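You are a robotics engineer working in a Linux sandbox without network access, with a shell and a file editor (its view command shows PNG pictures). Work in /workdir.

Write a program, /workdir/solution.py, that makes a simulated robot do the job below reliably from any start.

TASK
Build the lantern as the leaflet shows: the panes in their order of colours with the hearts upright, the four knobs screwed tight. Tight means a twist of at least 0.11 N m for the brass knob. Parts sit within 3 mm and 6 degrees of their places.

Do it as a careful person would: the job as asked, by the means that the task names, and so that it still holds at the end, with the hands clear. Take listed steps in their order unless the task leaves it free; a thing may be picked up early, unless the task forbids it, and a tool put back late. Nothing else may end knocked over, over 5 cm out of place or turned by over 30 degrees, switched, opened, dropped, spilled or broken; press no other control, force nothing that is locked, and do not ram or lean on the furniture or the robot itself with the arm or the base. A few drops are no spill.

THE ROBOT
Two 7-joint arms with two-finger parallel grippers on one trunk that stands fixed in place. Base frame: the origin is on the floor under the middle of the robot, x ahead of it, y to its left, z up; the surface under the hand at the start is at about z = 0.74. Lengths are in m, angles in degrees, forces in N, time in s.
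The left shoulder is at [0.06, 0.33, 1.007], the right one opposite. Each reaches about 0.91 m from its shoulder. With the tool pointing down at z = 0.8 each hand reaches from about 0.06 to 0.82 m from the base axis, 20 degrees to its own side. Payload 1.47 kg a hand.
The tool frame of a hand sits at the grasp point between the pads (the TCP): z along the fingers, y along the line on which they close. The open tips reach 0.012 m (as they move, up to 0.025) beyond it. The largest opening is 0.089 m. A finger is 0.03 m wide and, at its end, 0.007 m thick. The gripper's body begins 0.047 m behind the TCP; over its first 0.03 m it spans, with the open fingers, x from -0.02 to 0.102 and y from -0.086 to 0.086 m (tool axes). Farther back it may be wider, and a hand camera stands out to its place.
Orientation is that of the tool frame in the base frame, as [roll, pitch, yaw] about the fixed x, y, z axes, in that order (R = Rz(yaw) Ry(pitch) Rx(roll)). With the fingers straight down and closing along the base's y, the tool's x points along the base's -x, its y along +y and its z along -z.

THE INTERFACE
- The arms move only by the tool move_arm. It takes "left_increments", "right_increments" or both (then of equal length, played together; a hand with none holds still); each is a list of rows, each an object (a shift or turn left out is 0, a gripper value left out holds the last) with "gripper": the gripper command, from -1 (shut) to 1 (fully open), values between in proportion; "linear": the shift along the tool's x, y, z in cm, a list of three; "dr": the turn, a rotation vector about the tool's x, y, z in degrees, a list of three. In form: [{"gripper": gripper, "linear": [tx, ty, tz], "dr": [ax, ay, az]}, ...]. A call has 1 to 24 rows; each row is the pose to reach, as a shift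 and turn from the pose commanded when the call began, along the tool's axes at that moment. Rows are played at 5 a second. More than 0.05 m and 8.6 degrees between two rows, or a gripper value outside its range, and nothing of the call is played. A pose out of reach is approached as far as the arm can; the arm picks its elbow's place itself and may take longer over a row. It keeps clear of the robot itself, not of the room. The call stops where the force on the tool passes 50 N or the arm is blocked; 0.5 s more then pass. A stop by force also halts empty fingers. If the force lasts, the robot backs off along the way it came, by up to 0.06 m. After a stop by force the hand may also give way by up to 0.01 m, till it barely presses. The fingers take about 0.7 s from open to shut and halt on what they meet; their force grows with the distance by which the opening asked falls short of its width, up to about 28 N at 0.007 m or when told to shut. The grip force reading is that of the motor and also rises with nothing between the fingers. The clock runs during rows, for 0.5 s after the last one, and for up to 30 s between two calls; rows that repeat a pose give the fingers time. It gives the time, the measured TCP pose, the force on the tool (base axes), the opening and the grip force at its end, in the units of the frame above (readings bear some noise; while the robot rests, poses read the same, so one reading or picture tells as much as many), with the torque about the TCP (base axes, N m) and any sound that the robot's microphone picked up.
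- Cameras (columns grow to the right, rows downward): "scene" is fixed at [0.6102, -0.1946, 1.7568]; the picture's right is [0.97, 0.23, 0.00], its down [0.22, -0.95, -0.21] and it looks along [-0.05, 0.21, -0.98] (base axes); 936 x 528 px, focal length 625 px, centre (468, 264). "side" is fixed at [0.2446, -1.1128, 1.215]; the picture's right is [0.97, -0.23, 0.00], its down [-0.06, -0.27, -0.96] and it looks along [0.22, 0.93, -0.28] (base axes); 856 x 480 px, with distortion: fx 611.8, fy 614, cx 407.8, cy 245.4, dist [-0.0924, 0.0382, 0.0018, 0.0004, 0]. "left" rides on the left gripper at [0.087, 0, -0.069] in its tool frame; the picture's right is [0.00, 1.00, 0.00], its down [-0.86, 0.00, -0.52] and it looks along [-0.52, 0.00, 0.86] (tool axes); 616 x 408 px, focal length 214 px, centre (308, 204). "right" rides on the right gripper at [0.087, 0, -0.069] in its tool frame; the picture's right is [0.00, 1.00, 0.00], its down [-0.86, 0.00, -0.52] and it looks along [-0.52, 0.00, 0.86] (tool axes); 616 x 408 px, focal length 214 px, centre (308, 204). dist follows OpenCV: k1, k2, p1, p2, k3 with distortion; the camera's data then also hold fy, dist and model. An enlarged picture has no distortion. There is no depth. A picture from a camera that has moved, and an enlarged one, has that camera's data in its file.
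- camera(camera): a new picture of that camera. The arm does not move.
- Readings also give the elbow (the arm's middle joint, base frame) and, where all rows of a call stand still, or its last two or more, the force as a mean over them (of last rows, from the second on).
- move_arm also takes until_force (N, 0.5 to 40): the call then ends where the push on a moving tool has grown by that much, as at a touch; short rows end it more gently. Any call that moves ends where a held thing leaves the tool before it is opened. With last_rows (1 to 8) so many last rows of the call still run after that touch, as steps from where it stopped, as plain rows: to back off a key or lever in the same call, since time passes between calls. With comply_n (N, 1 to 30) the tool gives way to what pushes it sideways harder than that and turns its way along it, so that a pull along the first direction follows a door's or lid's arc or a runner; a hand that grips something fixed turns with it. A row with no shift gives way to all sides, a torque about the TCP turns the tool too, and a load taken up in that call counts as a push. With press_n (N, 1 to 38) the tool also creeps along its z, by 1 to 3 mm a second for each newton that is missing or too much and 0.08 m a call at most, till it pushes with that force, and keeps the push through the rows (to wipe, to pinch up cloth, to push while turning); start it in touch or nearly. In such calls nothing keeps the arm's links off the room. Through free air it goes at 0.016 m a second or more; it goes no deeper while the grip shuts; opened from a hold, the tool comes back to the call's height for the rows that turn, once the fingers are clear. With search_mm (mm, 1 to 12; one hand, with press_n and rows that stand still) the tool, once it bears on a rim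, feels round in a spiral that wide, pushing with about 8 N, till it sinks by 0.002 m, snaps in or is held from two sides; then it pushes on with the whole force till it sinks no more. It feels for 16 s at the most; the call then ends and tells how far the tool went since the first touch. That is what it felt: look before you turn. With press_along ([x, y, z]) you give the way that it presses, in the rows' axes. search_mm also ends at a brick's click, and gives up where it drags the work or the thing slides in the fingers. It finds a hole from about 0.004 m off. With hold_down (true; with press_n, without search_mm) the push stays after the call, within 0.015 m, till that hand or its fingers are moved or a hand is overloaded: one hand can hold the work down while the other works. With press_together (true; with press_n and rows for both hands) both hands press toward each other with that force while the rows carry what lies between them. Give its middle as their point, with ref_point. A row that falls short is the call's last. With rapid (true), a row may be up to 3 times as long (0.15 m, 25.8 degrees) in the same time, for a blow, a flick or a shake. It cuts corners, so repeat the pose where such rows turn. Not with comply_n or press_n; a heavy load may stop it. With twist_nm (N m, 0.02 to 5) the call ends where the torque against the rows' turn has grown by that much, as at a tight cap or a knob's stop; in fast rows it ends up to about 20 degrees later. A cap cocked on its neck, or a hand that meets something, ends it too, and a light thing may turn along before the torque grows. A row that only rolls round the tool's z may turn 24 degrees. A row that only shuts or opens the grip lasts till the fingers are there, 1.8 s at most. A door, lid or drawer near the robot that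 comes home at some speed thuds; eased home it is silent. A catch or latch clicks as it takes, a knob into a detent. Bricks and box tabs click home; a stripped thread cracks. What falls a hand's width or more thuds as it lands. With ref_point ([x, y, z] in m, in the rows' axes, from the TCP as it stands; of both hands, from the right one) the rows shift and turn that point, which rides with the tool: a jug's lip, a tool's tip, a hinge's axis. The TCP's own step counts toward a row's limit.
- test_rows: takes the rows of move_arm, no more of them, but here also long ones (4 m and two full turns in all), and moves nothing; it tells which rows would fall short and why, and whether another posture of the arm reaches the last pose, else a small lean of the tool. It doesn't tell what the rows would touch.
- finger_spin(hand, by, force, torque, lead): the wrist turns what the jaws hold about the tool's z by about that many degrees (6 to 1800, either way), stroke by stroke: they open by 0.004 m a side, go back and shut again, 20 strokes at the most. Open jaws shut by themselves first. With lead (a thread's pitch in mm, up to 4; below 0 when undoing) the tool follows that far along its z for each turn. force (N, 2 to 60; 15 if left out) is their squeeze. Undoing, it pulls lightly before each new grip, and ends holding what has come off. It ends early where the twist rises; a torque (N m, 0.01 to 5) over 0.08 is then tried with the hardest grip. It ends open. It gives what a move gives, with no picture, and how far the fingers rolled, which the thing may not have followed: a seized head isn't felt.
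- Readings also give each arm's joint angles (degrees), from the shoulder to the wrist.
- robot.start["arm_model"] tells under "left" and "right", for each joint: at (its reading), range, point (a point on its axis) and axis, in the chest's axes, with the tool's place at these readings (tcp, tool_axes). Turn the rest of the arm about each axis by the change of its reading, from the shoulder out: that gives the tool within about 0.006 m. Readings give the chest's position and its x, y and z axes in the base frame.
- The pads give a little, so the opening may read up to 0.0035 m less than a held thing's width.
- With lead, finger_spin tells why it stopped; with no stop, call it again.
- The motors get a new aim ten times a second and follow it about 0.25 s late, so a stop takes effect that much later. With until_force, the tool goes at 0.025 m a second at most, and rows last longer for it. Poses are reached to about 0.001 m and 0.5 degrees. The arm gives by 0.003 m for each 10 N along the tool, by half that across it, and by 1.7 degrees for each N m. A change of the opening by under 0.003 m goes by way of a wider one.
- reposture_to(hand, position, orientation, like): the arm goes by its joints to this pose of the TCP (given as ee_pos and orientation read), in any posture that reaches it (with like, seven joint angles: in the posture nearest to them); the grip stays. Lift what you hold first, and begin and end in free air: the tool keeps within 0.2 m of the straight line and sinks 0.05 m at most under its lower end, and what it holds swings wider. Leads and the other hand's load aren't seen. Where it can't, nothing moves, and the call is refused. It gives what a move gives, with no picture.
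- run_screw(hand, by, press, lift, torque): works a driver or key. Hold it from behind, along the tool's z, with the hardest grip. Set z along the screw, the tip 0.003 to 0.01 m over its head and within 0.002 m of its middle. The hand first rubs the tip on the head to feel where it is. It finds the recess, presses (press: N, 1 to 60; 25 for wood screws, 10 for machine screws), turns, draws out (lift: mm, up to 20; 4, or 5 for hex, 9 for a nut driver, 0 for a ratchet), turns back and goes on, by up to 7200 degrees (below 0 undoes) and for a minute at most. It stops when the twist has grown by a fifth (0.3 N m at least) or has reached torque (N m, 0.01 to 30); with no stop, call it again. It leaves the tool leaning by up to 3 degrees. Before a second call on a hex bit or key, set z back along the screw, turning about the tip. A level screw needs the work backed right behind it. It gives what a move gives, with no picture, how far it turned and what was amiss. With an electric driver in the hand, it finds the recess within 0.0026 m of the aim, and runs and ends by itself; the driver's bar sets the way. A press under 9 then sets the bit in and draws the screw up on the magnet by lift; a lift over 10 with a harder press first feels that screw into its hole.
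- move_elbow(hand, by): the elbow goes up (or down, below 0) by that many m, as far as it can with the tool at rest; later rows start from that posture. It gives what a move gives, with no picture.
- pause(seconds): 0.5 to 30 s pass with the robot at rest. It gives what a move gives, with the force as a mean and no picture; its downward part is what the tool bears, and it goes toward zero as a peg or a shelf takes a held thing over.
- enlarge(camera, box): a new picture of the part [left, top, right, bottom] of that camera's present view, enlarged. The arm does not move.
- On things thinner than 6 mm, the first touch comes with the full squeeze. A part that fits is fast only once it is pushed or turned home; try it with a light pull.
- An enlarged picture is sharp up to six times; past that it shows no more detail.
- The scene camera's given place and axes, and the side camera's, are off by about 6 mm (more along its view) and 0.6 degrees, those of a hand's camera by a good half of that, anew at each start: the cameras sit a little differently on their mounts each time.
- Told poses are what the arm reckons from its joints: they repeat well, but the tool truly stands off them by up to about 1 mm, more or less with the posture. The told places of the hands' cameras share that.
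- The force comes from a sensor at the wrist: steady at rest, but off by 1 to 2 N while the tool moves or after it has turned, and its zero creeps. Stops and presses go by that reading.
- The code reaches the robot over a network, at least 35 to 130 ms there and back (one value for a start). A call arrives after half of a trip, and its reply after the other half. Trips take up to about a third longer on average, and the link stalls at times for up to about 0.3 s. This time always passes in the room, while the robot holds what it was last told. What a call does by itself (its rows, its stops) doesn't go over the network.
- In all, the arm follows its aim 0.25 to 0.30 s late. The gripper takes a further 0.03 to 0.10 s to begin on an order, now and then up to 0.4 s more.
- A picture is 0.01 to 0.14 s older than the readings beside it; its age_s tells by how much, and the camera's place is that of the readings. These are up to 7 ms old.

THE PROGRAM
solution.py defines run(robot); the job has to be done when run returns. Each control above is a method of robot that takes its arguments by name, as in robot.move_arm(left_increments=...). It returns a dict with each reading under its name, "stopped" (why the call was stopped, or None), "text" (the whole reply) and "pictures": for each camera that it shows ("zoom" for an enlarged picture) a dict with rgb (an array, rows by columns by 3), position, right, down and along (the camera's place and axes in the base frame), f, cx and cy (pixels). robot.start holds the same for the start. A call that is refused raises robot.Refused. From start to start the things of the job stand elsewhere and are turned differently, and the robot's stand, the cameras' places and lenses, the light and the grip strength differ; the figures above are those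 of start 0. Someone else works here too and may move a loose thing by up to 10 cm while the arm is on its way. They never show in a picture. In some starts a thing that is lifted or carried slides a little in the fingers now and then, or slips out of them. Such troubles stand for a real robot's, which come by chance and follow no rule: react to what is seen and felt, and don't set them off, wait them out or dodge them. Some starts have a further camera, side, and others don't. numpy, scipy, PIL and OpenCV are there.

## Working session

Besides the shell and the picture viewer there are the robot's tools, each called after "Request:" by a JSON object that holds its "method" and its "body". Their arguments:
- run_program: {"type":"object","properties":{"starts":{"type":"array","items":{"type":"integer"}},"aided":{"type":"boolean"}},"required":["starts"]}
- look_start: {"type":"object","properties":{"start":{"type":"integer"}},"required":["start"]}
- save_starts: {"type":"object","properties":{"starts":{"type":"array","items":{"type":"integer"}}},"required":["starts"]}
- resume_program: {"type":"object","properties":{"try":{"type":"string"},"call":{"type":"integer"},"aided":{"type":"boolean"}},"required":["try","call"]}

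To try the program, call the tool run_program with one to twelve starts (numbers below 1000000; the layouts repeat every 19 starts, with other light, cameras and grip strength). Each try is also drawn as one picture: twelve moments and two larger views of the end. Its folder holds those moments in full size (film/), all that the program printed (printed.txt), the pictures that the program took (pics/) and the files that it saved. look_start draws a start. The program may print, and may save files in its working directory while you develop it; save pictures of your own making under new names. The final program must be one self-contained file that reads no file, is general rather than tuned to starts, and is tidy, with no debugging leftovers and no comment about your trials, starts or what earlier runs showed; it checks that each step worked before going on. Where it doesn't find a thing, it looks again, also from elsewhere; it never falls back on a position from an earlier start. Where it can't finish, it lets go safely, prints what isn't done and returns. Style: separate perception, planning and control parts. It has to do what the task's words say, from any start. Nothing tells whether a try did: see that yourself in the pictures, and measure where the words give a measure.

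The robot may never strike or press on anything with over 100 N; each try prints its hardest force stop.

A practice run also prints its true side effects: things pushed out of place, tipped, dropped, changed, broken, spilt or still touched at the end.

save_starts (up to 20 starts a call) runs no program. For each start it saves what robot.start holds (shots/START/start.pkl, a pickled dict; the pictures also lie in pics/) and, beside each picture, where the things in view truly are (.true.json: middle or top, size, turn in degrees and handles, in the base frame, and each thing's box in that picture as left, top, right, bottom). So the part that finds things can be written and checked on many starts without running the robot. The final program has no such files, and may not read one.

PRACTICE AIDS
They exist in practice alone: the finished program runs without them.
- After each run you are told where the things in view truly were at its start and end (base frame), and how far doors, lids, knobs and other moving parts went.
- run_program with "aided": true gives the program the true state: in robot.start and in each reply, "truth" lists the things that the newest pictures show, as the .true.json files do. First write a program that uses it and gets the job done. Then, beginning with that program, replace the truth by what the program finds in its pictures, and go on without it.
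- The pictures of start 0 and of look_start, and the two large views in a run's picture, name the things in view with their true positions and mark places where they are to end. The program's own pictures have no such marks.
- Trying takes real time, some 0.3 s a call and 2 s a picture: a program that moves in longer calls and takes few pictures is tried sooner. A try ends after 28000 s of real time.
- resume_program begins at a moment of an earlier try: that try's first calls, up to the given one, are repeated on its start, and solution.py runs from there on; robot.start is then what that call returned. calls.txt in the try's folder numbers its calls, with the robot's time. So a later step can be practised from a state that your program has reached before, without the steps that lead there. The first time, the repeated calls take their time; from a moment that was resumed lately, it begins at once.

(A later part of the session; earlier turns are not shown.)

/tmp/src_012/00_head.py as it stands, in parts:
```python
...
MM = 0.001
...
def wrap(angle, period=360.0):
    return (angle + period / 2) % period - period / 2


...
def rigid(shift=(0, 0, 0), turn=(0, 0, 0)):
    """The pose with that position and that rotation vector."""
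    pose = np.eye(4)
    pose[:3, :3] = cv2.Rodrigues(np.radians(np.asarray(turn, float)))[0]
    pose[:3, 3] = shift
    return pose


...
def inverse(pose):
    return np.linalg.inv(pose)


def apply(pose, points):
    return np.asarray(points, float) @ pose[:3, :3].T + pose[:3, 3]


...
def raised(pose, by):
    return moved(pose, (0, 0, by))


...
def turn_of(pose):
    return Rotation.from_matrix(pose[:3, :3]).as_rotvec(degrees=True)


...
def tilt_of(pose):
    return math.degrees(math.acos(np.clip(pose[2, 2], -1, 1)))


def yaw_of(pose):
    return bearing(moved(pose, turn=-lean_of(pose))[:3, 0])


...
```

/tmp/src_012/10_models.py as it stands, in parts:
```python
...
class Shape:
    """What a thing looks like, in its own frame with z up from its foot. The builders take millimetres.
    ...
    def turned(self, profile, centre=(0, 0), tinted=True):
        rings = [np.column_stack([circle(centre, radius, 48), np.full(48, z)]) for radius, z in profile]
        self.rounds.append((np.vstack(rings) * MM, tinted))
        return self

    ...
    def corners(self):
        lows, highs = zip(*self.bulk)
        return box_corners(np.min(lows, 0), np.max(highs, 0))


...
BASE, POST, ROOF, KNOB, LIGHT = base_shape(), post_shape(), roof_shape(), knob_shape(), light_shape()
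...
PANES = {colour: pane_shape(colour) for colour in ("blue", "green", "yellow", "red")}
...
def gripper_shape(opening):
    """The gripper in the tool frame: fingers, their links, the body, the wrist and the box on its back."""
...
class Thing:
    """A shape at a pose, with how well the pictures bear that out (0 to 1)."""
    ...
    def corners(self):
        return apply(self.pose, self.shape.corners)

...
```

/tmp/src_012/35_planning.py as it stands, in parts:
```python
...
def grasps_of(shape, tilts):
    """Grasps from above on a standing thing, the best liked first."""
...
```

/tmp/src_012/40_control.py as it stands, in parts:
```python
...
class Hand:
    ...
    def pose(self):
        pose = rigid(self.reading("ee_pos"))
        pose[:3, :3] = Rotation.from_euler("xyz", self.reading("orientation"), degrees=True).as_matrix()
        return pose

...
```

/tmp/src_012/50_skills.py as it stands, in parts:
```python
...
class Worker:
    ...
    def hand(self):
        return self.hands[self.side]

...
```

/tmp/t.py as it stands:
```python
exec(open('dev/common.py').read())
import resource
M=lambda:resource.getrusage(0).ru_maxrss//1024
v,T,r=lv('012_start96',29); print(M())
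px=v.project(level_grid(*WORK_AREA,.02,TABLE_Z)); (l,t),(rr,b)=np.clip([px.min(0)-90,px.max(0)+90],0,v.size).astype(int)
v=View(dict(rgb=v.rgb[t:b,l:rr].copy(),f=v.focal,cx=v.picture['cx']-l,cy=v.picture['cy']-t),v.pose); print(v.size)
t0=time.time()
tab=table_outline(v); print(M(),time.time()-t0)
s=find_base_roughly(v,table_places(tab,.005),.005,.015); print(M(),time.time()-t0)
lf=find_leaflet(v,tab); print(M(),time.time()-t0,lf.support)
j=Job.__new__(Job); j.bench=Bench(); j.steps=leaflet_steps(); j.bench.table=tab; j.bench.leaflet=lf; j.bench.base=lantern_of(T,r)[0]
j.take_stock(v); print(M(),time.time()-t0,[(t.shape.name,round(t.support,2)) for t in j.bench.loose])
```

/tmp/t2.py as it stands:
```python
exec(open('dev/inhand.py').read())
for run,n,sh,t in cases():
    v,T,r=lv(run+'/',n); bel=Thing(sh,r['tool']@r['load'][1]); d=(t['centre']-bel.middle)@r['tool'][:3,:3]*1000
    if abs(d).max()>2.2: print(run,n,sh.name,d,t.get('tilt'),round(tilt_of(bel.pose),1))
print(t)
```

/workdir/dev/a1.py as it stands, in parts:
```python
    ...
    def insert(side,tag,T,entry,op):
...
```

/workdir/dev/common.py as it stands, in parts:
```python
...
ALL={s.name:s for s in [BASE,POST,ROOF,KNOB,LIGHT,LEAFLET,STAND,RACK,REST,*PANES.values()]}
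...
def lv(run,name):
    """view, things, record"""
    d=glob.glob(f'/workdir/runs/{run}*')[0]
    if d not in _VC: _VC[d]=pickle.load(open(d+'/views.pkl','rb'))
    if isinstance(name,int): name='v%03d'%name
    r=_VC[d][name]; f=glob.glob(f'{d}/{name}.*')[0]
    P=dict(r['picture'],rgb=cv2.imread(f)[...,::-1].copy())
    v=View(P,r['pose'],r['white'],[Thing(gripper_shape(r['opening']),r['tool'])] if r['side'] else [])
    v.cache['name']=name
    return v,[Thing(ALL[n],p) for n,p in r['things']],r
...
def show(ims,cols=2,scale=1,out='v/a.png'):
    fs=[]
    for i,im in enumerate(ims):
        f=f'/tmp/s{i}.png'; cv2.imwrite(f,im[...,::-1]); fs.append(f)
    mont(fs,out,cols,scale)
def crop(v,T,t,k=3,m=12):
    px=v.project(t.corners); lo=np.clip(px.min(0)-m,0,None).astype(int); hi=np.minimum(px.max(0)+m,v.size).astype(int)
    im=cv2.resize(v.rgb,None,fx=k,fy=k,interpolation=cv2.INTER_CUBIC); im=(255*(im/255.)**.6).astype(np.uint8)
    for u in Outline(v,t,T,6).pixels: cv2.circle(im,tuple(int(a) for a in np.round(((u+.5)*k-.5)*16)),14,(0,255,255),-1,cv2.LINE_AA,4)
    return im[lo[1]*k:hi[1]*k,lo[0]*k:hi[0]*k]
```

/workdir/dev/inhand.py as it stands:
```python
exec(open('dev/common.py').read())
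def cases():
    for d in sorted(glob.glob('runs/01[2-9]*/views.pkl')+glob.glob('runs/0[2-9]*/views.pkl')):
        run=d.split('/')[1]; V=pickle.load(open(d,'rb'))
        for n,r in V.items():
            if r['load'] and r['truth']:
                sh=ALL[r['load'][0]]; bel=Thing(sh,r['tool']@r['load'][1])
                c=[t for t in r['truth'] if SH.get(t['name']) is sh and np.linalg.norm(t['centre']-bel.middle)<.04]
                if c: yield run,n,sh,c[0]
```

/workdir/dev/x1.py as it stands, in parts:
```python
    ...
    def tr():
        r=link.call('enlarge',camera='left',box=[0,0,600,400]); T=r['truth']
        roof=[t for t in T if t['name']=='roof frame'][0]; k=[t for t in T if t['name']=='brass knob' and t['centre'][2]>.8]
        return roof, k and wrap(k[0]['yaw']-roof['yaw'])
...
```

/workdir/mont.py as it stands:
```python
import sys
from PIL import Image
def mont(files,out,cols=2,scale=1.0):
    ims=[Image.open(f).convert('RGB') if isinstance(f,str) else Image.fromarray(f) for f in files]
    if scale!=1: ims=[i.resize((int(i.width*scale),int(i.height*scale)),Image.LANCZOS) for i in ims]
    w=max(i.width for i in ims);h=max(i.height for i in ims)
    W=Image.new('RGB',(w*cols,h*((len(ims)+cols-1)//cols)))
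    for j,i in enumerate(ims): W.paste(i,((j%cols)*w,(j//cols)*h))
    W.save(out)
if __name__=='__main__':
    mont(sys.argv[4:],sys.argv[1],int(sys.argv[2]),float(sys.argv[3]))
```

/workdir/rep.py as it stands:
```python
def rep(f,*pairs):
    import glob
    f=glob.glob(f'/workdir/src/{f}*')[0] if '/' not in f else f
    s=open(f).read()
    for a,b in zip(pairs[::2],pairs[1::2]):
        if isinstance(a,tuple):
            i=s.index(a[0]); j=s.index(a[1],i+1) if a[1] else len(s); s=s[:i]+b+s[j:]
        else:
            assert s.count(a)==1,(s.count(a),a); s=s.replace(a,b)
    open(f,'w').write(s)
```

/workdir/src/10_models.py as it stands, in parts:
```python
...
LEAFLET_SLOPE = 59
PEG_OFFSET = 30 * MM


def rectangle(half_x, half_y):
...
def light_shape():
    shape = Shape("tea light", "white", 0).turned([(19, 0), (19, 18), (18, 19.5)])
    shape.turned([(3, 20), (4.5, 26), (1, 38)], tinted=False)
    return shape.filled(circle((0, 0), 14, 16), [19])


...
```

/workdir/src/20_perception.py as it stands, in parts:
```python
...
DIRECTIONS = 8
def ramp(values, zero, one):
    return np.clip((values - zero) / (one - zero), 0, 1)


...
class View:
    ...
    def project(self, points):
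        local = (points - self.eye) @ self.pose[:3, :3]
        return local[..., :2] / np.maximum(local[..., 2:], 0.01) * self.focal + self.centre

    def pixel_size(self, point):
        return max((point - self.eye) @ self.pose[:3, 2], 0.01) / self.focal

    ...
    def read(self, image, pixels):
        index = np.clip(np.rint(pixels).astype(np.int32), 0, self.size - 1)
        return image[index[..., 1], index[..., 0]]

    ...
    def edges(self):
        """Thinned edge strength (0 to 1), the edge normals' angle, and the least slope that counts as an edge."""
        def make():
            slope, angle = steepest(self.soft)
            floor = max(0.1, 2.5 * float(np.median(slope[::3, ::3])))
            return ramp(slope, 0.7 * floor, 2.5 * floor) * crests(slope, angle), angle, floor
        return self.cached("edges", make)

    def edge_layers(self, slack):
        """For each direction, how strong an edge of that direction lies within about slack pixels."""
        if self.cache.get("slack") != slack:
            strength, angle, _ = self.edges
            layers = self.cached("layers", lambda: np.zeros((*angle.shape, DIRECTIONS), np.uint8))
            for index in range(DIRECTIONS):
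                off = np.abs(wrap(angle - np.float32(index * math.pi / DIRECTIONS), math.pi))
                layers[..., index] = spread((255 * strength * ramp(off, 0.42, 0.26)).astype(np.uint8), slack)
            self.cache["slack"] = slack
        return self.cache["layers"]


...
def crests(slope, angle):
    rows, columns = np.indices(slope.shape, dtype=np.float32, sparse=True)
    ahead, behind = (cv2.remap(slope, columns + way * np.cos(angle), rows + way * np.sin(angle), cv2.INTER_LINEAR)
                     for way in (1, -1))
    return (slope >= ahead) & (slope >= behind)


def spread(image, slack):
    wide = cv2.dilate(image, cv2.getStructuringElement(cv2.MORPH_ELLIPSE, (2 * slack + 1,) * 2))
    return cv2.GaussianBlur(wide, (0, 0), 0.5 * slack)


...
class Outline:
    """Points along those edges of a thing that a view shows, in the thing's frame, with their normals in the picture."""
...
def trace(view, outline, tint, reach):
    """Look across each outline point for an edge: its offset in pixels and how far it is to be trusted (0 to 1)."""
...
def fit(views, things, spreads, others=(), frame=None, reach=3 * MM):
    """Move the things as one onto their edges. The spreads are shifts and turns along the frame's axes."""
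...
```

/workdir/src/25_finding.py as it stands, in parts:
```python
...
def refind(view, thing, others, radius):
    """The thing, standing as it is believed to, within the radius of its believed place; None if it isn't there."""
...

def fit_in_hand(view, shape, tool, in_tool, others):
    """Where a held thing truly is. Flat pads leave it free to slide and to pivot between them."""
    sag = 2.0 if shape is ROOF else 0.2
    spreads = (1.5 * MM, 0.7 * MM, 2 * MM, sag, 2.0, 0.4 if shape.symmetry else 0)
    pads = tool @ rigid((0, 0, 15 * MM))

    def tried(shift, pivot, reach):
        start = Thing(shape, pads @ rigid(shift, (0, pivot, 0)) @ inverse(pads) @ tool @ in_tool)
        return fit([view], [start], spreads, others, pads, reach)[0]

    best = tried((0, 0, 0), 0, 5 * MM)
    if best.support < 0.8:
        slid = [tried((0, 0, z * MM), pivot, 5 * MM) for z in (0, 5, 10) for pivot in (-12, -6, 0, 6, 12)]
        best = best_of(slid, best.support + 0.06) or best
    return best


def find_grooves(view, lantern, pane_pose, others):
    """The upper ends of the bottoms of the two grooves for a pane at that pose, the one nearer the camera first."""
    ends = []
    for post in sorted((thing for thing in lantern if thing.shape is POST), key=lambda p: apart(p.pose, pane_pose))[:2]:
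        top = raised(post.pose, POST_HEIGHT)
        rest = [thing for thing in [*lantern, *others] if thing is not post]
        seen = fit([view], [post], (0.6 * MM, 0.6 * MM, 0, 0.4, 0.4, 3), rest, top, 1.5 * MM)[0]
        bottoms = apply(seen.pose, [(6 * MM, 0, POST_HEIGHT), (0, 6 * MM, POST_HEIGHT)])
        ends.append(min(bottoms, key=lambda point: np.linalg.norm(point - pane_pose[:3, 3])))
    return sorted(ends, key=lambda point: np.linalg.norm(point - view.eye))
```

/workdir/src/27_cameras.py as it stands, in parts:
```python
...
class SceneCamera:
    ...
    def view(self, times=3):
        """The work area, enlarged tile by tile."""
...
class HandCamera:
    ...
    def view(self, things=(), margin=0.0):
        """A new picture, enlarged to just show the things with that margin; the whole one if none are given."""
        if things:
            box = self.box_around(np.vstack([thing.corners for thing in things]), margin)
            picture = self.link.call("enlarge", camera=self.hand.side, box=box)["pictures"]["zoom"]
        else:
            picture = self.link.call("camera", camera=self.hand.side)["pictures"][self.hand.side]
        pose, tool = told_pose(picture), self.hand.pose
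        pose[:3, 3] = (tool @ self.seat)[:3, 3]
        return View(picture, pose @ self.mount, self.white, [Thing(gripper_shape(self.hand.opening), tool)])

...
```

```bash
cd /workdir; cat > /tmp/e.py <<'E'
import sys; sys.path.insert(0,'/workdir')
from rep import rep
rep('20','''"""Thinned edge strength (0 to 1), the edge normals' angle, and the least slope that counts as an edge."""''','''"""Thinned edge strength (0 to 255), the edge normals' angle, and the least slope that counts as an edge."""''',
'            return ramp(slope, 0.7 * floor, 2.5 * floor) * crests(slope, angle), angle, floor\n','''            strength = 255 * ramp(slope, 0.7 * floor, 2.5 * floor) * crests(slope, angle)
            return strength.astype(np.uint8), (np.degrees(angle) % 180 + 0.5).astype(np.uint8), floor
''',
('                off = np.abs(wrap(angle - np.float32','            self.cache["slack"]'),'''                share = ramp(np.abs(wrap(np.arange(256) - index * 180 / DIRECTIONS, 180)), 24, 15)
                aligned = cv2.multiply(strength, cv2.LUT(angle, (255 * share).astype(np.uint8)), scale=1 / 255)
                layers[..., index] = spread(aligned, slack)
''')
rep('dev/common.py',"d=glob.glob(f'/workdir/runs/{run}*')[0]","d=sorted(glob.glob(f'/workdir/runs/{run}*'))[0]")
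E
python3 /tmp/e.py; python3 /tmp/t.py; sed -i "s/run+'\/'/run/" /tmp/t2.py; python3 /tmp/t2.py
```

```text
122
[2630 1584]
243 0.2373051643371582
337 5.520900011062622
338 10.100694179534912 0.9824655554406918
361 22.032095193862915 [('roof frame', 0.99), ('post', 0.94), ('blue pane', 0.81), ('green pane', 0.78), ('yellow pane', 0.56), ('red pane', 0.81), ('knob', 1.0), ('knob', 0.97), ('knob', 0.97), ('knob', 0.96), ('tea light', 0.84)]
012_start100 v017 post [-0.    0.    2.23] 1 0.0
012_start100 v041 green pane [0.69 0.53 4.12] 0 0.1
012_start100 v045 yellow pane [ 0.69  0.3  25.7 ] 0 0.1
012_start100 v046 yellow pane [-1.28  0.9  14.69] 1 0.1
012_start100 v057 yellow pane [ 3.5   0.29 20.26] 0 0.1
012_start100 v058 yellow pane [3.53 0.3  5.6 ] 2 0.2
012_start100 v059 yellow pane [-0.06  0.56  5.17] 1 0.4
012_start101 v068 knob [  1.74   0.43 -11.86] 0 0.1
012_start101 v069 knob [  2.73   0.16 -11.87] 1 0.4
012_start101 v070 knob [  5.6    0.56 -13.05] 12 0.2
012_start101 v075 knob [  3.09   0.01 -11.98] 1 0.1
012_start101 v076 knob [  2.93   0.06 -11.72] 1 0.1
012_start111 v051 yellow pane [-0.01  0.7  26.21] 0 0.1
012_start111 v052 yellow pane [ 0.07  2.59 16.29] 5 0.2
012_start111 v053 yellow pane [ 3.12 -0.25  5.72] 3 0.2
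012_start111 v054 yellow pane [-0.63  0.09  3.91] 0 0.2
012_start96 v025 post [ 0.53 -0.65  2.51] 0 0.2
012_start97 v043 yellow pane [ 1.62 -0.15 -9.96] 6 1.8
012_start97 v044 yellow pane [  1.16  -0.5  -10.57] 6 0.3
012_start97 v045 yellow pane [  0.02   0.4  -11.44] 6 0.1
012_start97 v049 yellow pane [ -0.12  -0.75 -11.22] 6 0.2
012_start97 v050 yellow pane [  0.54  -0.11 -11.22] 6 0.2
012_start97 v051 yellow pane [ -0.03   0.26 -11.09] 6 0.1
012_start97 v055 yellow pane [ 6.12  0.4  -4.01] 12 0.3
012_start97 v056 yellow pane [ 5.76 -0.45 -3.74] 11 0.3
{'name': 'yellow pane', 'centre': [0.565, 0.032, 0.938], 'size': [0.077, 0.005, 0.099], 'yaw': -156.0, 'tilt': 11, 'foot_top_z': [0.882, 0.994]}
```

```bash
cd /workdir; cat > /tmp/e.py <<'E'
import sys; sys.path.insert(0,'/workdir')
from rep import rep
rep('25',('def fit_in_hand(','def find_grooves('),'''def fit_in_hand(view, gripped, tool, others):
    """Where a held thing truly is that was gripped in that pose. Between flat pads it may slide down and pivot."""
    shape, pads = gripped.shape, tool @ rigid((0, 0, 15 * MM))
    spreads = (0.8 * MM, 0.7 * MM, 2 * MM, 2.0 if shape is ROOF else 0.2, 1.0, 0.4 if shape.symmetry else 0)

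    def tried(drop, pivot):
        start = Thing(shape, pads @ rigid(turn=(0, pivot, 0)) @ inverse(pads) @ raised(gripped.pose, -drop * MM))
        held = fit([view], [start], spreads, others, pads, 3.5 * MM)[0]
        change = inverse(gripped.pose) @ held.pose
        doubt = 0.06 * ramp(abs(change[2, 3]), 2 * MM, 6 * MM) + 0.15 * ramp(np.linalg.norm(turn_of(change)), 1, 5)
        return held_support(view, held, others) - doubt, held

    drops = range(-4, 33, 4) if shape.corners[-1, 2] > 50 * MM else range(-3, 16, 3)
    rated = [tried(drop, 0) for drop in drops]
    if max(merit for merit, _ in rated) < 0.6:
        rated += [tried(drop, pivot) for drop in drops[1::2] for pivot in (-20, -12, -5, 5, 12, 20)]
    return max(rated, key=lambda option: option[0])[1]


def held_support(view, thing, others):
    """The support of a held thing by its edges. Those that lie level in the picture show a slide, and count half."""
    outline = Outline(view, thing, others, spacing=2.0)
    reach = max(1.5, 0.5 * MM / view.pixel_size(thing.middle))
    found = ramp(trace(view, outline, thing.shape.tint, reach)[1], 0.03, 0.3)
    level = np.abs(outline.normals[:, 1]) > 0.7
    return float(np.mean([found[part] @ outline.weights[part] / (outline.weights[part].sum() + 2) for part in (level, ~level)]))


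''')
rep('10',('    shape = Shape("tea light"','    shape.turned([(3, 20)'),'''    shape = Shape("tea light", "white", 0).turned([(19, 0), (19, 18), (18, 19.5)], tinted=False)
''')
E
python3 /tmp/e.py; cat >> dev/inhand.py <<'E'
def evaluate(sel=lambda *a:True):
    E={}
    for run,n,sh,t in cases():
        if not sel(run,n,sh): continue
        v,T,r=lv(run,n); tool=r['tool']; it=r['load'][1]
        g=min(grasps_of(sh,(0,10,-10,20,-20,30,-30)),key=lambda g:np.linalg.norm(turn_of(g.pose@it))*(sh not in PANES.values())+g.cost+100*np.linalg.norm((g.pose@it)[:3,3]))
        t0=time.time(); h=fit_in_hand(v,Thing(sh,tool@inverse(g.pose)),tool,T); dt=time.time()-t0
        d=(h.middle-t['centre'])@tool[:3,:3]*1000; E.setdefault(sh.name[-4:],[]).append(np.r_[d,tilt_of(h.pose)-t['tilt'],held_support(v,h,T),dt])
        if abs(d).max()>2.0 or abs(tilt_of(h.pose)-t['tilt'])>1.6: print(run,n,sh.name,d,t['tilt'],'%.1f %.2f %.2f'%(tilt_of(h.pose),h.support,held_support(v,h,T)))
    for k,e in E.items(): print(k,len(e),np.median(e,0),np.std(e,0),np.min(e,0)[4])
E
echo "exec(open('dev/inhand.py').read()); evaluate()" > /tmp/t2.py; python3 /tmp/t2.py
```

```text
012_start100 v046 yellow pane [ 0.42 -0.46 -2.57] 1 0.6 0.97 0.77
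012_start100 v057 yellow pane [-2.72 -0.16  7.26] 0 0.7 0.95 0.77
012_start100 v058 yellow pane [-2.08  0.1  14.67] 2 0.3 0.86 0.66
012_start101 v068 knob [-0.66 -0.48 20.84] 0 0.1 0.46 0.61
012_start101 v069 knob [-2.01 -0.17 10.6 ] 1 0.4 0.33 0.39
012_start101 v070 knob [-6.44 -0.47 13.09] 12 18.0 0.54 0.69
012_start101 v075 knob [-1.97  0.22  9.43] 1 0.6 0.51 0.55
012_start101 v076 knob [-1.72 -0.12 13.92] 1 0.5 0.45 0.57
012_start110 v058 knob [-0.66  0.58 -0.04] 12 0.4 0.55 0.67
012_start111 v037 blue pane [ 0.18  0.75 -2.69] 0 0.1 0.94 0.79
012_start111 v038 blue pane [-0.06  0.44 -2.67] 1 1.6 0.96 0.88
012_start111 v052 yellow pane [ -1.01  -2.1  -28.  ] 5 4.6 0.38 0.47
012_start96 v048 yellow pane [ 0.55 -0.27 -2.39] 0 0.4 0.98 0.91
knob 17 [-0.66 -0.12  0.38  0.12  0.78  0.23] [1.4  0.47 6.49 3.16 0.13 0.27] 0.39440867396487667
post 32 [-0.41 -0.11 -0.04  0.22  0.94  0.53] [0.49 0.45 0.42 0.31 0.05 0.03] 0.8019212131061497
ight 10 [-0.15 -0.05 -0.6   0.23  0.94  0.34] [0.66 0.6  0.55 0.35 0.05 0.05] 0.8142046168101552
pane 54 [-0.59  0.1  -0.06  0.22  0.86  0.38] [0.6  0.49 4.51 0.43 0.09 0.28] 0.474735816403334
rame 5 [-0.62  0.09  0.    0.16  0.97  0.6 ] [0.4  0.37 0.3  0.15 0.01 0.03] 0.956834429915272
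```

```bash
cd /workdir; sed -n '/install blue/,$p' runs/012_start111/log.txt | cut -c1-130 | head -24; grep calib runs/012_start111/log.txt | cut -c1-100; cat > /tmp/t.py <<'E'
exec(open('dev/inhand.py').read())
ims=[]
for run,n in (('012_start111',37),('012_start96',48),('012_start100',46),('012_start100',57)):
    v,T,r=lv(run,n); sh=ALL[r['load'][0]]; tool=r['tool']; g=grasps_of(sh,(0,))[0]
    h=fit_in_hand(v,Thing(sh,tool@inverse(g.pose)),tool,T); print((g.pose@inverse(tool)@h.pose)[:3,3]*1000,(g.pose@r['load'][1])[:3,3]*1000)
    im=crop(v,[],h,3,25); o=np.zeros((1100,300,3),np.uint8); o[:im.shape[0],:im.shape[1]]=im[:1100,:300]; ims.append(o)
show(ims,4,1)
E
python3 /tmp/t.py
```

```text
 425 #150 ===== install blue pane
 438 #157 refind v035 blue pane [623.3 -264.1 749.4|-0.1 -0.2 76.3] 0.77 [ 1.   0.5 -0.6]
 444 #160   settle [ 0.2 -0.   0.1]
 447 #161   feel False off [-0.4 -0.3 -0.2] F [-0.1 -0.1 -0.2] w 23.6
 450 #163 took right blue pane [622.4 -264.5 750.3|-0.2 0.1 76.3] 0.77 cost 1.5 w 4.9 j3 4
 455 #165 inhand v037 d [ 2.1 -0.3 -1.5] [0.1 1.5 0.1] 0.88
 455 #165 lantern v037 [-0.55 0.21 0.09|-0.07 0.01 -0.33] 0.94 0.91 0.91 0.65 0.88 0.95
 455 #165 grooves [ 38.8  -0.1 100. ] [-39.1   0.1 100. ]
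 458 #166   settle [-0.1  0.1 -0.1]
 462 #167   feel False off [0.  0.2 0.2] F [ 0.   0.  -0.4] w 4.9
 466 #170   settle [-0.5  0.2 -0.1]
 469 #171   feel True off [-0.1  0.2  3.2] F [-0.1  0.1  0.8] w 4.9
 471 #173   settle [-0.2  0.1 -0.6]
 473 #174   feel True off [0.4 0.3 3.3] F [ 0.4 -0.3  0.7] w 4.9
 479 #178   settle [ 0.5 -0.   0.4]
 481 #179   feel True off [-0.3  0.4  3.1] F [-0.2  0.   0.2] w 4.9
 488 #183   settle [0.7 0.3 0.3]
 490 #184   feel True off [ 0.4 -0.4  3. ] F [-0.1 -0.1  0.7] w 4.9
 496 #188   settle [-0.1  0.3  0.4]
 498 #189   feel True off [-0.4 -0.5  3.6] F [ 0.  -0.4  0.8] w 4.9
 501 #191   settle [-0.1  0.1 -0.7]
 503 #192   feel True off [-0.  -0.2  3.2] F [0.1 0.  0.4] w 4.9
 506 #194   settle [0.  0.  0.4]
 508 #195   feel True off [ 0.5 -0.3  3.8] F [-0.2 -0.2  0.5] w 4.9
  41 #22 calib [-0.18 -1.97 6.77|-0.10 -0.06 -0.02] base [531.0 -41.8 740.0|-0.0 0.0 -17.8] 0.92
 113 #34 calib [-2.02 -0.56 -6.12|0.03 -0.10 -0.12] base [531.4 -42.2 740.0|-0.0 0.0 -17.6] 0.84
 113 #34 calib [0.86 -4.97 -3.96|-0.02 -0.10 -0.48] base [531.4 -42.2 740.0|-0.0 0.0 -17.7] 0.99
[0.1  0.33 3.41] [0.   0.   0.21]
[-0.21  0.18  2.3 ] [ 0.    0.   -0.22]
[  2.42  -1.06 -23.49] [  3.84  -0.29 -11.36]
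[  1.44  -0.05 -26.83] [0.   0.   0.68]
```

View /workdir/v/a.png

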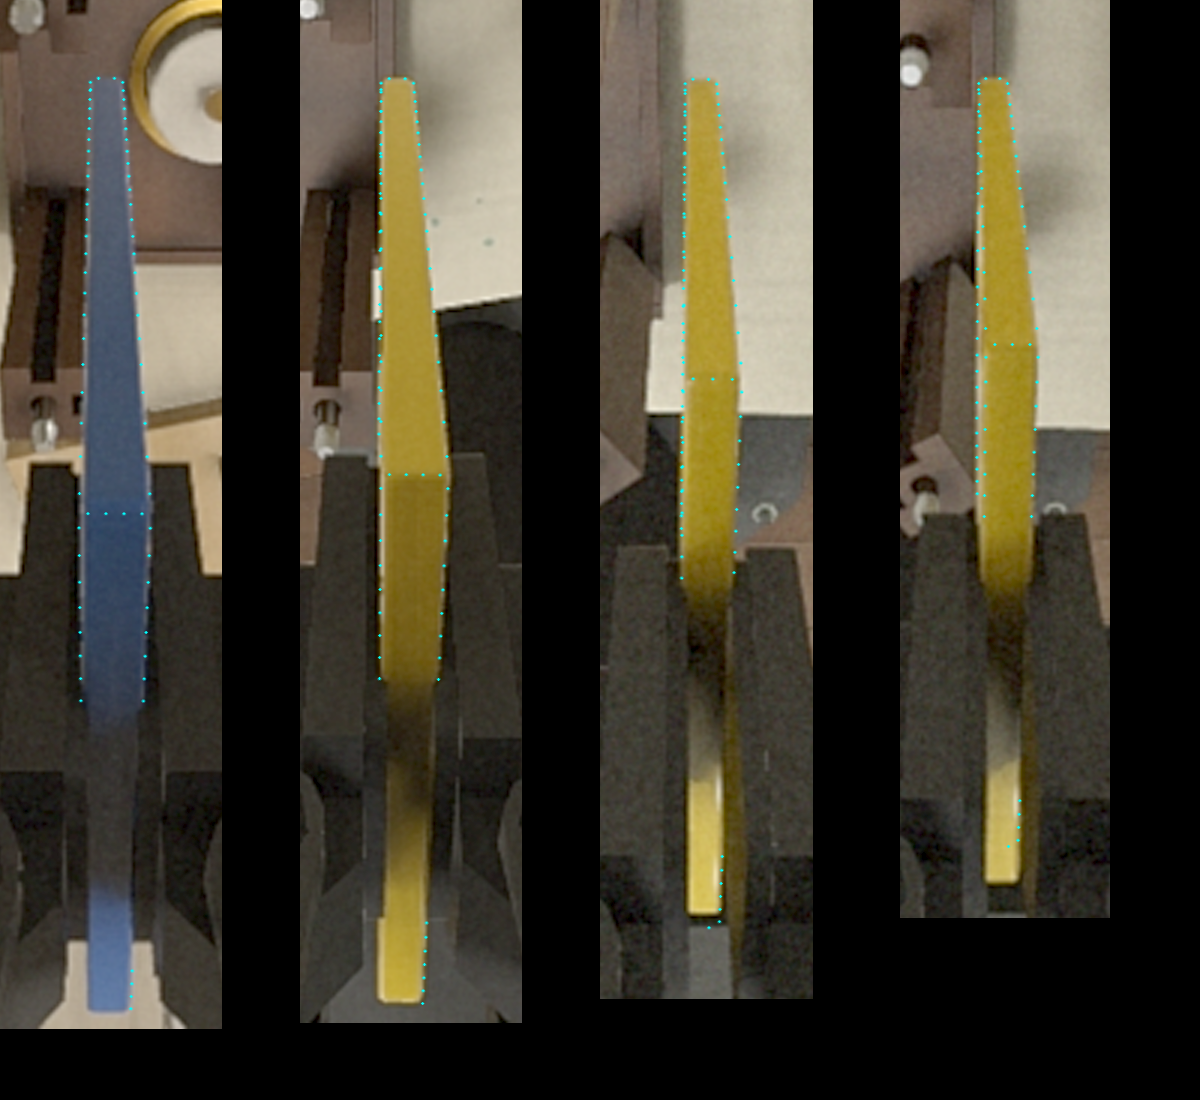

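```bash
cd /workdir; cat > /tmp/e.py <<'E'
import sys; sys.path.insert(0,'/workdir')
from rep import rep
rep('27','[Thing(gripper_shape(self.hand.opening), tool)])','[Thing(gripper_shape(self.hand.opening + PAD_GIVE), tool)])')
rep('10','PEG_OFFSET = 30 * MM\n','PEG_OFFSET = 30 * MM\nPAD_GIVE = 3 * MM\n')
rep('dev/common.py',"gripper_shape(r['opening'])","gripper_shape(r['opening']+PAD_GIVE)")
E
python3 /tmp/e.py; python3 /tmp/t2.py
```

```text
012_start100 v057 yellow pane [-2.75 -0.18  7.43] 0 0.7 0.77 0.66
012_start100 v058 yellow pane [-4.81  0.44  4.2 ] 2 1.9 0.74 0.53
012_start100 v059 yellow pane [ -0.92   0.31 -12.93] 1 5.4 0.77 0.71
012_start101 v068 knob [-0.69 -0.34  9.1 ] 0 0.1 0.33 0.42
012_start101 v069 knob [-1.53 -0.15  9.93] 1 0.5 0.27 0.35
012_start101 v070 knob [-6.44 -0.48 13.08] 12 18.0 0.39 0.61
012_start101 v075 knob [-1.99  0.18  9.33] 1 0.6 0.37 0.47
012_start101 v076 knob [-1.56  0.07  9.51] 1 0.5 0.31 0.44
012_start110 v058 knob [-0.69  0.6  -0.02] 12 0.4 0.50 0.65
012_start111 v037 blue pane [ 0.13  0.9  -2.58] 0 0.1 0.76 0.71
012_start111 v052 yellow pane [ -1.01  -2.1  -28.  ] 5 4.6 0.33 0.44
knob 17 [-0.78  0.07  0.58  0.2   0.73  0.26] [1.39 0.47 4.6  3.16 0.14 0.34] 0.35007217236892896
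post 32 [-0.43 -0.12 -0.02  0.26  0.91  0.58] [0.48 0.45 0.43 0.32 0.05 0.04] 0.7748678429998752
ight 10 [-0.46 -0.05 -0.42  0.22  0.87  0.35] [0.58 0.61 0.51 0.37 0.06 0.07] 0.7286023189408866
pane 54 [-0.57  0.1  -0.04  0.22  0.77  0.45] [0.82 0.5  4.36 0.66 0.11 0.4 ] 0.442666106943257
rame 5 [-0.63  0.1   0.05  0.18  0.96  0.59] [0.4  0.38 0.24 0.09 0.02 0.04] 0.9375480213644722
```

```bash
cd /workdir; cat > /tmp/t.py <<'E'
exec(open('dev/inhand.py').read())
ims=[]
for run,n in (('012_start111',37),('012_start96',48),('012_start100',46),('012_start100',57)):
    v,T,r=lv(run,n); sh=ALL[r['load'][0]]; tool=r['tool']; g=grasps_of(sh,(0,))[0]
    h=fit_in_hand(v,Thing(sh,tool@inverse(g.pose)),tool,T); print((g.pose@inverse(tool)@h.pose)[:3,3]*1000,(g.pose@r['load'][1])[:3,3]*1000)
    o=Outline(v,h,T,2.); off,tr=trace(v,o,sh.tint,8); k=abs(o.normals[:,1])>.7; print(np.c_[o.points[k]*1000,off[k],tr[k]][::2].tolist().__len__(),[ (int(p[0]),int(p[2]),round(a,1),round(b,2)) for p,a,b in zip((o.points[k]*1000)[::2].tolist(),off[k][::2].tolist(),tr[k][::2].tolist())])
    print(apply(inverse(tool),v.eye)*1000)
E
python3 /tmp/t.py
```

```text
[0.07 0.17 3.3 ] [0.   0.   0.21]
9 [(38, 0, 0.3, 0.65), (38, 0, 0.0, 0.8), (38, 0, 0.6, 0.39), (38, 99, -0.4, 0.29), (38, 99, -0.5, 0.23), (38, 99, -0.1, 0.09), (38, 99, -1.1, 0.04), (38, 99, -2.8, 0.02), (38, 99, -0.0, 0.49)]
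[ 85.1   -1.04 -62.38]
[0.19 0.06 0.22] [ 0.    0.   -0.22]
12 [(38, 0, 2.1, 0.77), (38, 0, 1.7, 0.91), (38, 0, 2.0, 0.76), (-38, 99, -0.1, 0.93), (-38, 99, -0.2, 0.93), (-38, 99, -0.2, 0.93), (38, 99, 0.5, 0.54), (38, 99, 0.2, 0.57), (38, 99, 0.2, 0.57), (38, 99, 0.2, 0.57), (38, 99, 0.3, 0.55), (38, 99, -2.5, 0.62)]
[ 87.66  -2.26 -71.06]
[  1.6   -1.08 -26.37] [  3.84  -0.29 -11.36]
11 [(38, 0, -0.2, 0.78), (38, 0, -0.4, 0.87), (38, 0, -0.4, 0.54), (-38, 99, -0.8, 0.82), (-38, 99, -1.0, 0.72), (-38, 99, -1.0, 0.74), (38, 99, 4.1, 0.35), (38, 99, 3.2, 0.25), (38, 99, 3.0, 0.09), (38, 99, 3.0, 0.18), (38, 99, 5.9, 0.59)]
[ 83.53  -3.34 -68.12]
[  1.41  -0.05 -27.  ] [0.   0.   0.68]
10 [(38, 0, -0.1, 0.77), (38, 0, -0.1, 0.88), (38, 0, -0.0, 0.78), (-38, 99, 0.5, 0.1), (-38, 99, -10.7, 0.0), (-38, 99, 5.8, 0.06), (38, 99, 0.4, 0.56), (38, 99, 0.5, 0.48), (38, 99, 0.2, 0.2), (38, 99, 3.0, 0.3)]
[ 83.53  -3.34 -68.13]
```

```bash
cd /workdir; cat > /tmp/e.py <<'E'
import sys; sys.path.insert(0,'/workdir')
from rep import rep
rep('25',('    spreads = (0.8 * MM, 0.7','def held_support'),'''
    def tried(drop, shift=0, pivot=0):
        spreads = (2 * MM, 0.7 * MM, 2 * MM, 2.0 if shape is ROOF else 0.2, 3.0 if pivot else 0.5, 0.4 * bool(shape.symmetry))
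        start = pads @ rigid((shift * MM, 0, 0), (0, pivot, 0)) @ inverse(pads) @ raised(gripped.pose, -drop * MM)
        held = fit([view], [Thing(shape, start)], spreads, others, pads, 3.5 * MM)[0]
        change = inverse(gripped.pose) @ held.pose
        doubt = 0.04 * ramp(np.abs(change[:3, 3]), 2 * MM, 6 * MM).sum() + 0.15 * ramp(tilt_of(change), 1, 5)
        return held_support(view, held, others) - doubt, held

    drops = range(-4, 33, 4) if shape.corners[-1, 2] > 50 * MM else range(-3, 16, 3)
    rated = [tried(drop, shift) for drop in drops for shift in (-3, 0, 3)]
    if max(merit for merit, _ in rated) < 0.6:
        rated += [tried(drop, 0, pivot) for drop in drops[1::2] for pivot in (-30, -20, -12, -5, 5, 12, 20, 30)]
    return max(rated, key=lambda option: option[0])[1]


''')
E
python3 /tmp/e.py; python3 /tmp/t2.py
```

```text
012_start100 v047 yellow pane [ 0.69  0.01 -4.76] 1 1.1 0.71 0.75
012_start100 v048 yellow pane [-3.35  0.48  3.13] 1 1.0 0.72 0.71
012_start100 v059 yellow pane [-4.07  0.01  3.56] 1 5.0 0.72 0.56
012_start101 v012 knob [-2.1   0.47  2.43] 0 0.2 0.61 0.75
012_start101 v068 knob [-5.11 -0.43  5.34] 0 0.1 0.47 0.63
012_start101 v069 knob [-5.13 -0.03 14.05] 1 0.5 0.38 0.46
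012_start101 v070 knob [-8.05 -0.52 14.93] 12 17.0 0.45 0.63
012_start101 v075 knob [-5.99  0.12  5.3 ] 1 0.5 0.55 0.65
012_start101 v076 knob [-5.94 -0.04  6.21] 1 0.5 0.45 0.61
012_start110 v057 knob [-2.51  0.27  1.14] 0 0.1 0.63 0.76
012_start110 v058 knob [-2.4   0.99  0.34] 12 0.3 0.52 0.68
012_start111 v052 yellow pane [-3.15 -2.46  1.76] 5 4.0 0.63 0.68
012_start111 v053 yellow pane [-3.87  0.46  1.75] 3 2.7 0.84 0.79
012_start111 v054 yellow pane [ 1.73  0.35 -4.99] 0 0.8 0.79 0.84
012_start96 v012 tea light [-2.03 -1.01  0.72] 0 0.1 0.87 0.97
012_start97 v043 yellow pane [-0.54  0.1  -2.3 ] 6 5.5 0.43 0.64
012_start97 v045 yellow pane [-0.02 -0.46 -2.25] 6 5.8 0.79 0.84
012_start97 v050 yellow pane [-0.08  0.22 -2.38] 6 5.7 0.49 0.67
knob 17 [-1.77 -0.03  1.54  0.15  0.74  0.75] [2.18 0.51 4.42 3.08 0.09 0.57] 0.45728056633058983
post 32 [-0.77 -0.11  0.32  0.29  0.92  1.55] [0.61 0.45 0.49 0.35 0.05 0.15] 0.803995710628131
ight 10 [-1.11 -0.06 -0.05  0.13  0.88  1.  ] [0.61 0.6  0.62 0.29 0.06 0.19] 0.7440603362053251
pane 54 [-0.71  0.03  0.05  0.22  0.78  1.13] [0.96 0.52 1.39 0.62 0.09 0.46] 0.5626763227312409
rame 5 [-0.6   0.1   0.05  0.14  0.96  1.74] [0.39 0.38 0.21 0.07 0.02 0.18] 0.9387686291276445
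```

```bash
cd /workdir; cat > /tmp/e.py <<'E'
import sys; sys.path.insert(0,'/workdir')
from rep import rep
rep('25','''
    def tried(drop, shift=0, pivot=0):
        spreads = (2 * MM, 0.7 * MM,''','''    shifts = (-3, 0, 3) if shape in PANES.values() else (0,)

    def tried(drop, shift, pivot=0):
        spreads = (0.8 * MM, 0.7 * MM,''','for shift in (-3, 0, 3)]','for shift in shifts]')
E
python3 /tmp/e.py; cat > /tmp/t.py <<'E'
exec(open('dev/inhand.py').read())
src=open('src/25_finding.py').read()
for a,b in (('0.03, 0.3)','0.03, 0.3)'),('0.03, 0.3)','0.1, 0.7)'),):
  for x in ('0.8','1.5'):
    print('--',b,x); exec(src.replace(a,b).replace('spreads = (0.8 * MM, 0.7','spreads = (%s * MM, 0.7'%x)); evaluate(lambda r,n,s:s in PANES.values() and not(r.endswith('97') and n>'v042'))
E
python3 /tmp/t.py
```

```text
-- 0.03, 0.3) 0.8
012_start100 v047 yellow pane [ 1.56  0.08 -7.43] 1 1.4 0.60 0.66
012_start100 v058 yellow pane [ -0.88   0.14 -16.72] 2 8.2 0.76 0.79
012_start100 v059 yellow pane [ -9.84  -0.06 -19.54] 1 5.0 0.54 0.52
012_start101 v046 yellow pane [-2.49 -0.18  1.16] 0 0.2 0.83 0.77
012_start106 v037 blue pane [-2.31  0.02  0.5 ] 0 0.2 0.75 0.65
012_start111 v037 blue pane [ 0.13  0.89 -2.57] 0 0.1 0.76 0.71
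012_start111 v038 blue pane [-2.68  0.47  0.65] 1 1.5 0.80 0.76
012_start111 v052 yellow pane [-1.97 -2.47  1.04] 5 4.1 0.62 0.67
012_start111 v054 yellow pane [ 1.95  0.36 -5.42] 0 0.8 0.79 0.82
pane 44 [-0.66  0.04  0.04  0.24  0.79  1.19] [1.6  0.54 4.06 1.07 0.1  0.57] 0.5204524601213826
-- 0.03, 0.3) 1.5
012_start100 v046 yellow pane [-2.29  0.13  1.42] 1 1.3 0.75 0.69
012_start100 v047 yellow pane [ 0.58  0.02 -4.65] 1 1.0 0.71 0.74
012_start100 v048 yellow pane [-2.89  0.46  2.71] 1 0.9 0.72 0.70
012_start100 v058 yellow pane [ -0.52   0.13 -17.11] 2 8.0 0.76 0.73
012_start100 v059 yellow pane [-3.48 -0.01  3.07] 1 4.9 0.72 0.56
012_start111 v047 green pane [-2.12 -0.1  -0.06] 0 0.3 0.93 0.93
012_start111 v052 yellow pane [-2.19 -2.45  1.19] 5 4.1 0.61 0.67
012_start111 v053 yellow pane [-3.24  0.44  1.24] 3 2.9 0.84 0.79
012_start111 v054 yellow pane [ 1.76  0.35 -5.05] 0 0.8 0.79 0.84
012_start111 v061 red pane [-2.17  0.67  0.91] 0 0.4 0.86 0.87
pane 44 [-0.96  0.02  0.22  0.27  0.79  1.04] [0.92 0.54 2.9  1.04 0.09 0.45] 0.5642637936856147
-- 0.1, 0.7) 0.8
012_start100 v058 yellow pane [ -0.88   0.14 -16.72] 2 8.2 0.76 0.64
012_start100 v059 yellow pane [-7.35  0.12  5.73] 1 5.0 0.74 0.50
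012_start106 v037 blue pane [-2.31  0.02  0.5 ] 0 0.2 0.75 0.57
012_start111 v038 blue pane [-2.68  0.47  0.65] 1 1.5 0.80 0.65
012_start111 v052 yellow pane [-1.7  -2.47  0.76] 5 3.9 0.61 0.53
012_start111 v054 yellow pane [ 1.95  0.36 -5.42] 0 0.8 0.79 0.68
pane 44 [-0.62  0.07  0.1   0.22  0.66  1.22] [1.21 0.54 2.82 1.08 0.1  0.66] 0.5033857125894481
-- 0.1, 0.7) 1.5
012_start100 v059 yellow pane [-3.48 -0.01  3.07] 1 4.9 0.72 0.52
012_start111 v047 green pane [-2.12 -0.1  -0.06] 0 0.3 0.93 0.87
012_start111 v052 yellow pane [-1.35 -2.49  0.51] 5 3.9 0.61 0.53
012_start111 v053 yellow pane [-3.24  0.44  1.24] 3 2.9 0.84 0.68
012_start111 v054 yellow pane [-2.71  0.17  2.2 ] 0 0.8 0.88 0.71
012_start111 v061 red pane [-2.17  0.67  0.91] 0 0.4 0.86 0.75
pane 44 [-0.99  0.01  0.29  0.25  0.68  1.24] [0.77 0.55 0.68 0.64 0.09 0.7 ] 0.5215959319392133
```

```bash
cd /workdir; cat > /tmp/e.py <<'E'
import sys; sys.path.insert(0,'/workdir')
from rep import rep
rep('25','''    shifts = (-3, 0, 3) if shape in PANES.values() else (0,)''','''    shifts, play = ((-3, 0, 3), 1.3 * MM) if shape in PANES.values() else ((0,), 0.7 * MM)''',
'spreads = (0.8 * MM, 0.7 * MM,','spreads = (play, 0.7 * MM,','0.03, 0.3)','0.1, 0.7)','for merit, _ in rated) < 0.6:','for merit, _ in rated) < 0.42:')
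E
python3 /tmp/e.py; python3 /tmp/t2.py | grep -v "start101 v0[67]"; cat > /tmp/t.py <<'E'
exec(open('dev/common.py').read())
ims=[]
for run,n,c in (('012_start96',38,'blue'),('012_start96',42,'green'),('012_start96',46,'yellow'),('012_start96',50,'red')):
    v,T,r=lv(run,n); t=[x for x in T if x.shape is PANES[c]][0]; t=refind(v,t,[x for x in T if x is not t],.018)
    s=np.sign(apply(inverse(t.pose),v.eye)[1]); xs,zs=np.meshgrid(np.arange(-40,40,.2),np.arange(100,0,-.2))
    px=v.project(apply(t.pose,np.stack([xs,xs*0+2.5*s,zs],-1)*MM)).astype(np.float32); im=cv2.remap(v.rgb,px,None,cv2.INTER_CUBIC); im=(255*(im/255.)**.7).astype(np.uint8)
    im[::50,::4]=255; im[::4,::50]=255; ims.append(im)
show(ims,4,1)
E
python3 /tmp/t.py
```

```text
012_start100 v058 yellow pane [-2.71  0.3   2.98] 2 2.4 0.76 0.50
012_start100 v059 yellow pane [-3.88  0.01  3.31] 1 4.9 0.73 0.53
012_start110 v058 knob [-0.84  0.68  0.08] 12 0.3 0.50 0.46
012_start111 v052 yellow pane [-1.46 -2.48  0.59] 5 3.9 0.61 0.53
012_start111 v053 yellow pane [-3.41  0.44  1.36] 3 2.9 0.84 0.69
012_start97 v045 yellow pane [ 0.25 -0.43 -2.63] 6 5.7 0.79 0.75
knob 17 [-0.7   0.07  0.4   0.1   0.47  0.28] [0.77 0.47 4.47 3.47 0.12 0.45] 0.2215947157459558
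post 32 [-0.36 -0.11 -0.07  0.22  0.76  0.54] [0.48 0.45 0.42 0.33 0.08 0.02] 0.5972240848941635
ight 10 [-0.27 -0.04 -0.63  0.11  0.79  0.33] [0.6  0.61 0.56 0.3  0.07 0.06] 0.6243244181865882
pane 54 [-1.05  0.04  0.21  0.25  0.67  1.23] [0.79 0.52 0.89 0.6  0.1  0.15] 0.5043161429539016
rame 5 [-0.61  0.09  0.01  0.15  0.88  0.55] [0.4  0.38 0.28 0.13 0.03 0.07] 0.8307567728762735
```

View /workdir/v/a.png

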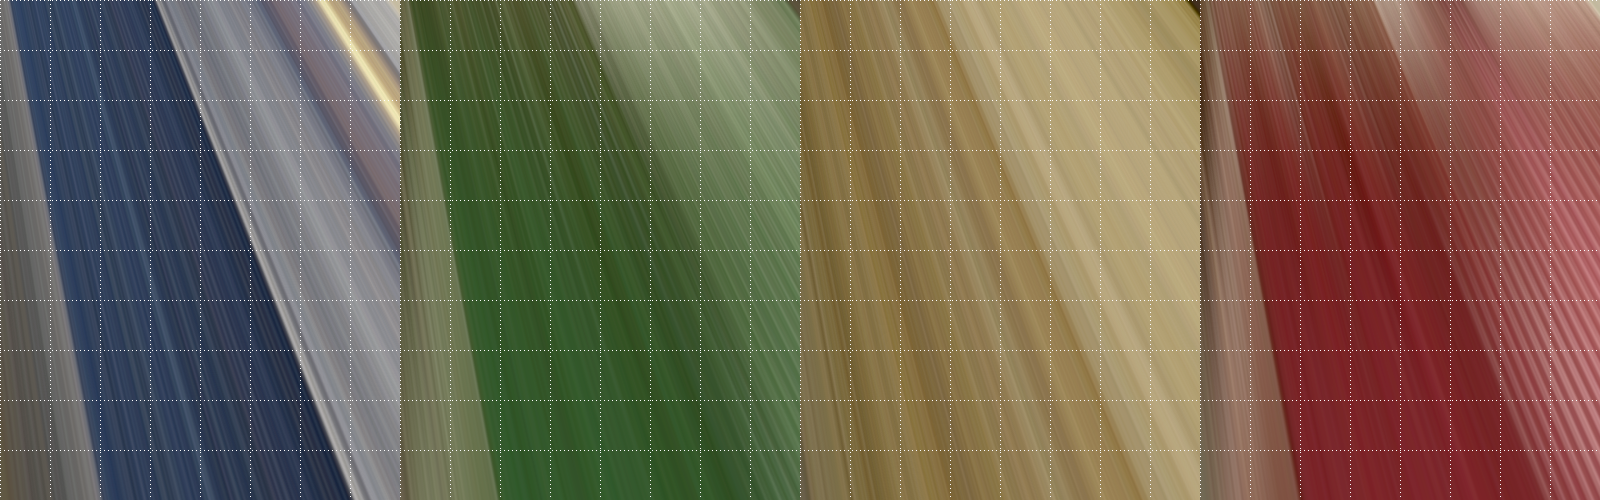

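```bash
cd /workdir; cat > /tmp/t3.py <<'E'
exec(open('dev/common.py').read())
ims=[]
for n in (38,39,42,46,50,53):
    v,T,r=lv('012_start96',n); ims.append(v.rgb); print(yaw_of(r['tool']),r['tool'][:3,3],v.eye)
show(ims,3,.7)
E
python3 /tmp/t3.py
```

```text
-49.20026180005239 [ 0.63 -0.13  0.92] [ 0.69 -0.2   0.99]
-89.49921459824792 [ 0.69 -0.13  0.89] [ 0.7  -0.22  0.96]
-48.90017453314672 [ 0.54 -0.14  0.92] [ 0.6  -0.2   0.99]
-49.800000000000004 [ 0.5  -0.14  0.92] [ 0.56 -0.21  0.99]
-48.800000000000004 [ 0.59 -0.13  0.92] [ 0.65 -0.2   0.99]
-49.70000000000001 [ 0.58 -0.13  0.92] [ 0.64 -0.2   0.99]
```

View /workdir/v/a.png

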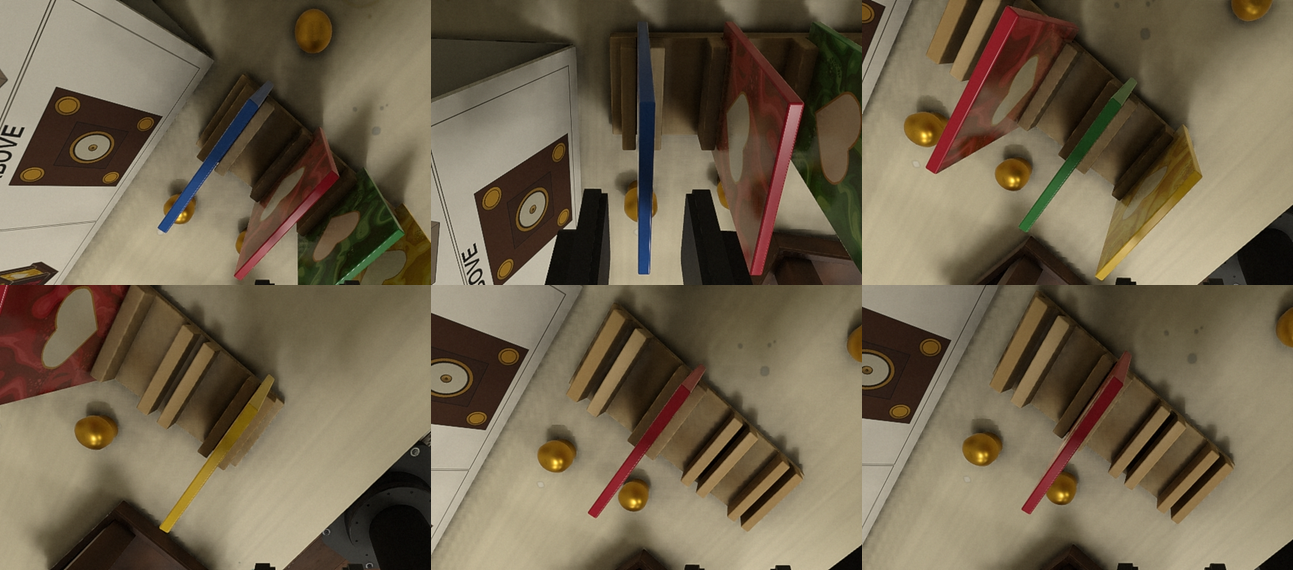

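```bash
cd /workdir; sed -i "s/(('012_start96',38,'blue').*)):/(('012_start96',39,'red'),('012_start96',38,'green'),('012_start96',42,'yellow'),('012_start96',46,'red')):/; s/,.018)/,.008) or t/" /tmp/t.py; python3 /tmp/t.py
```

```text
(no output)
```

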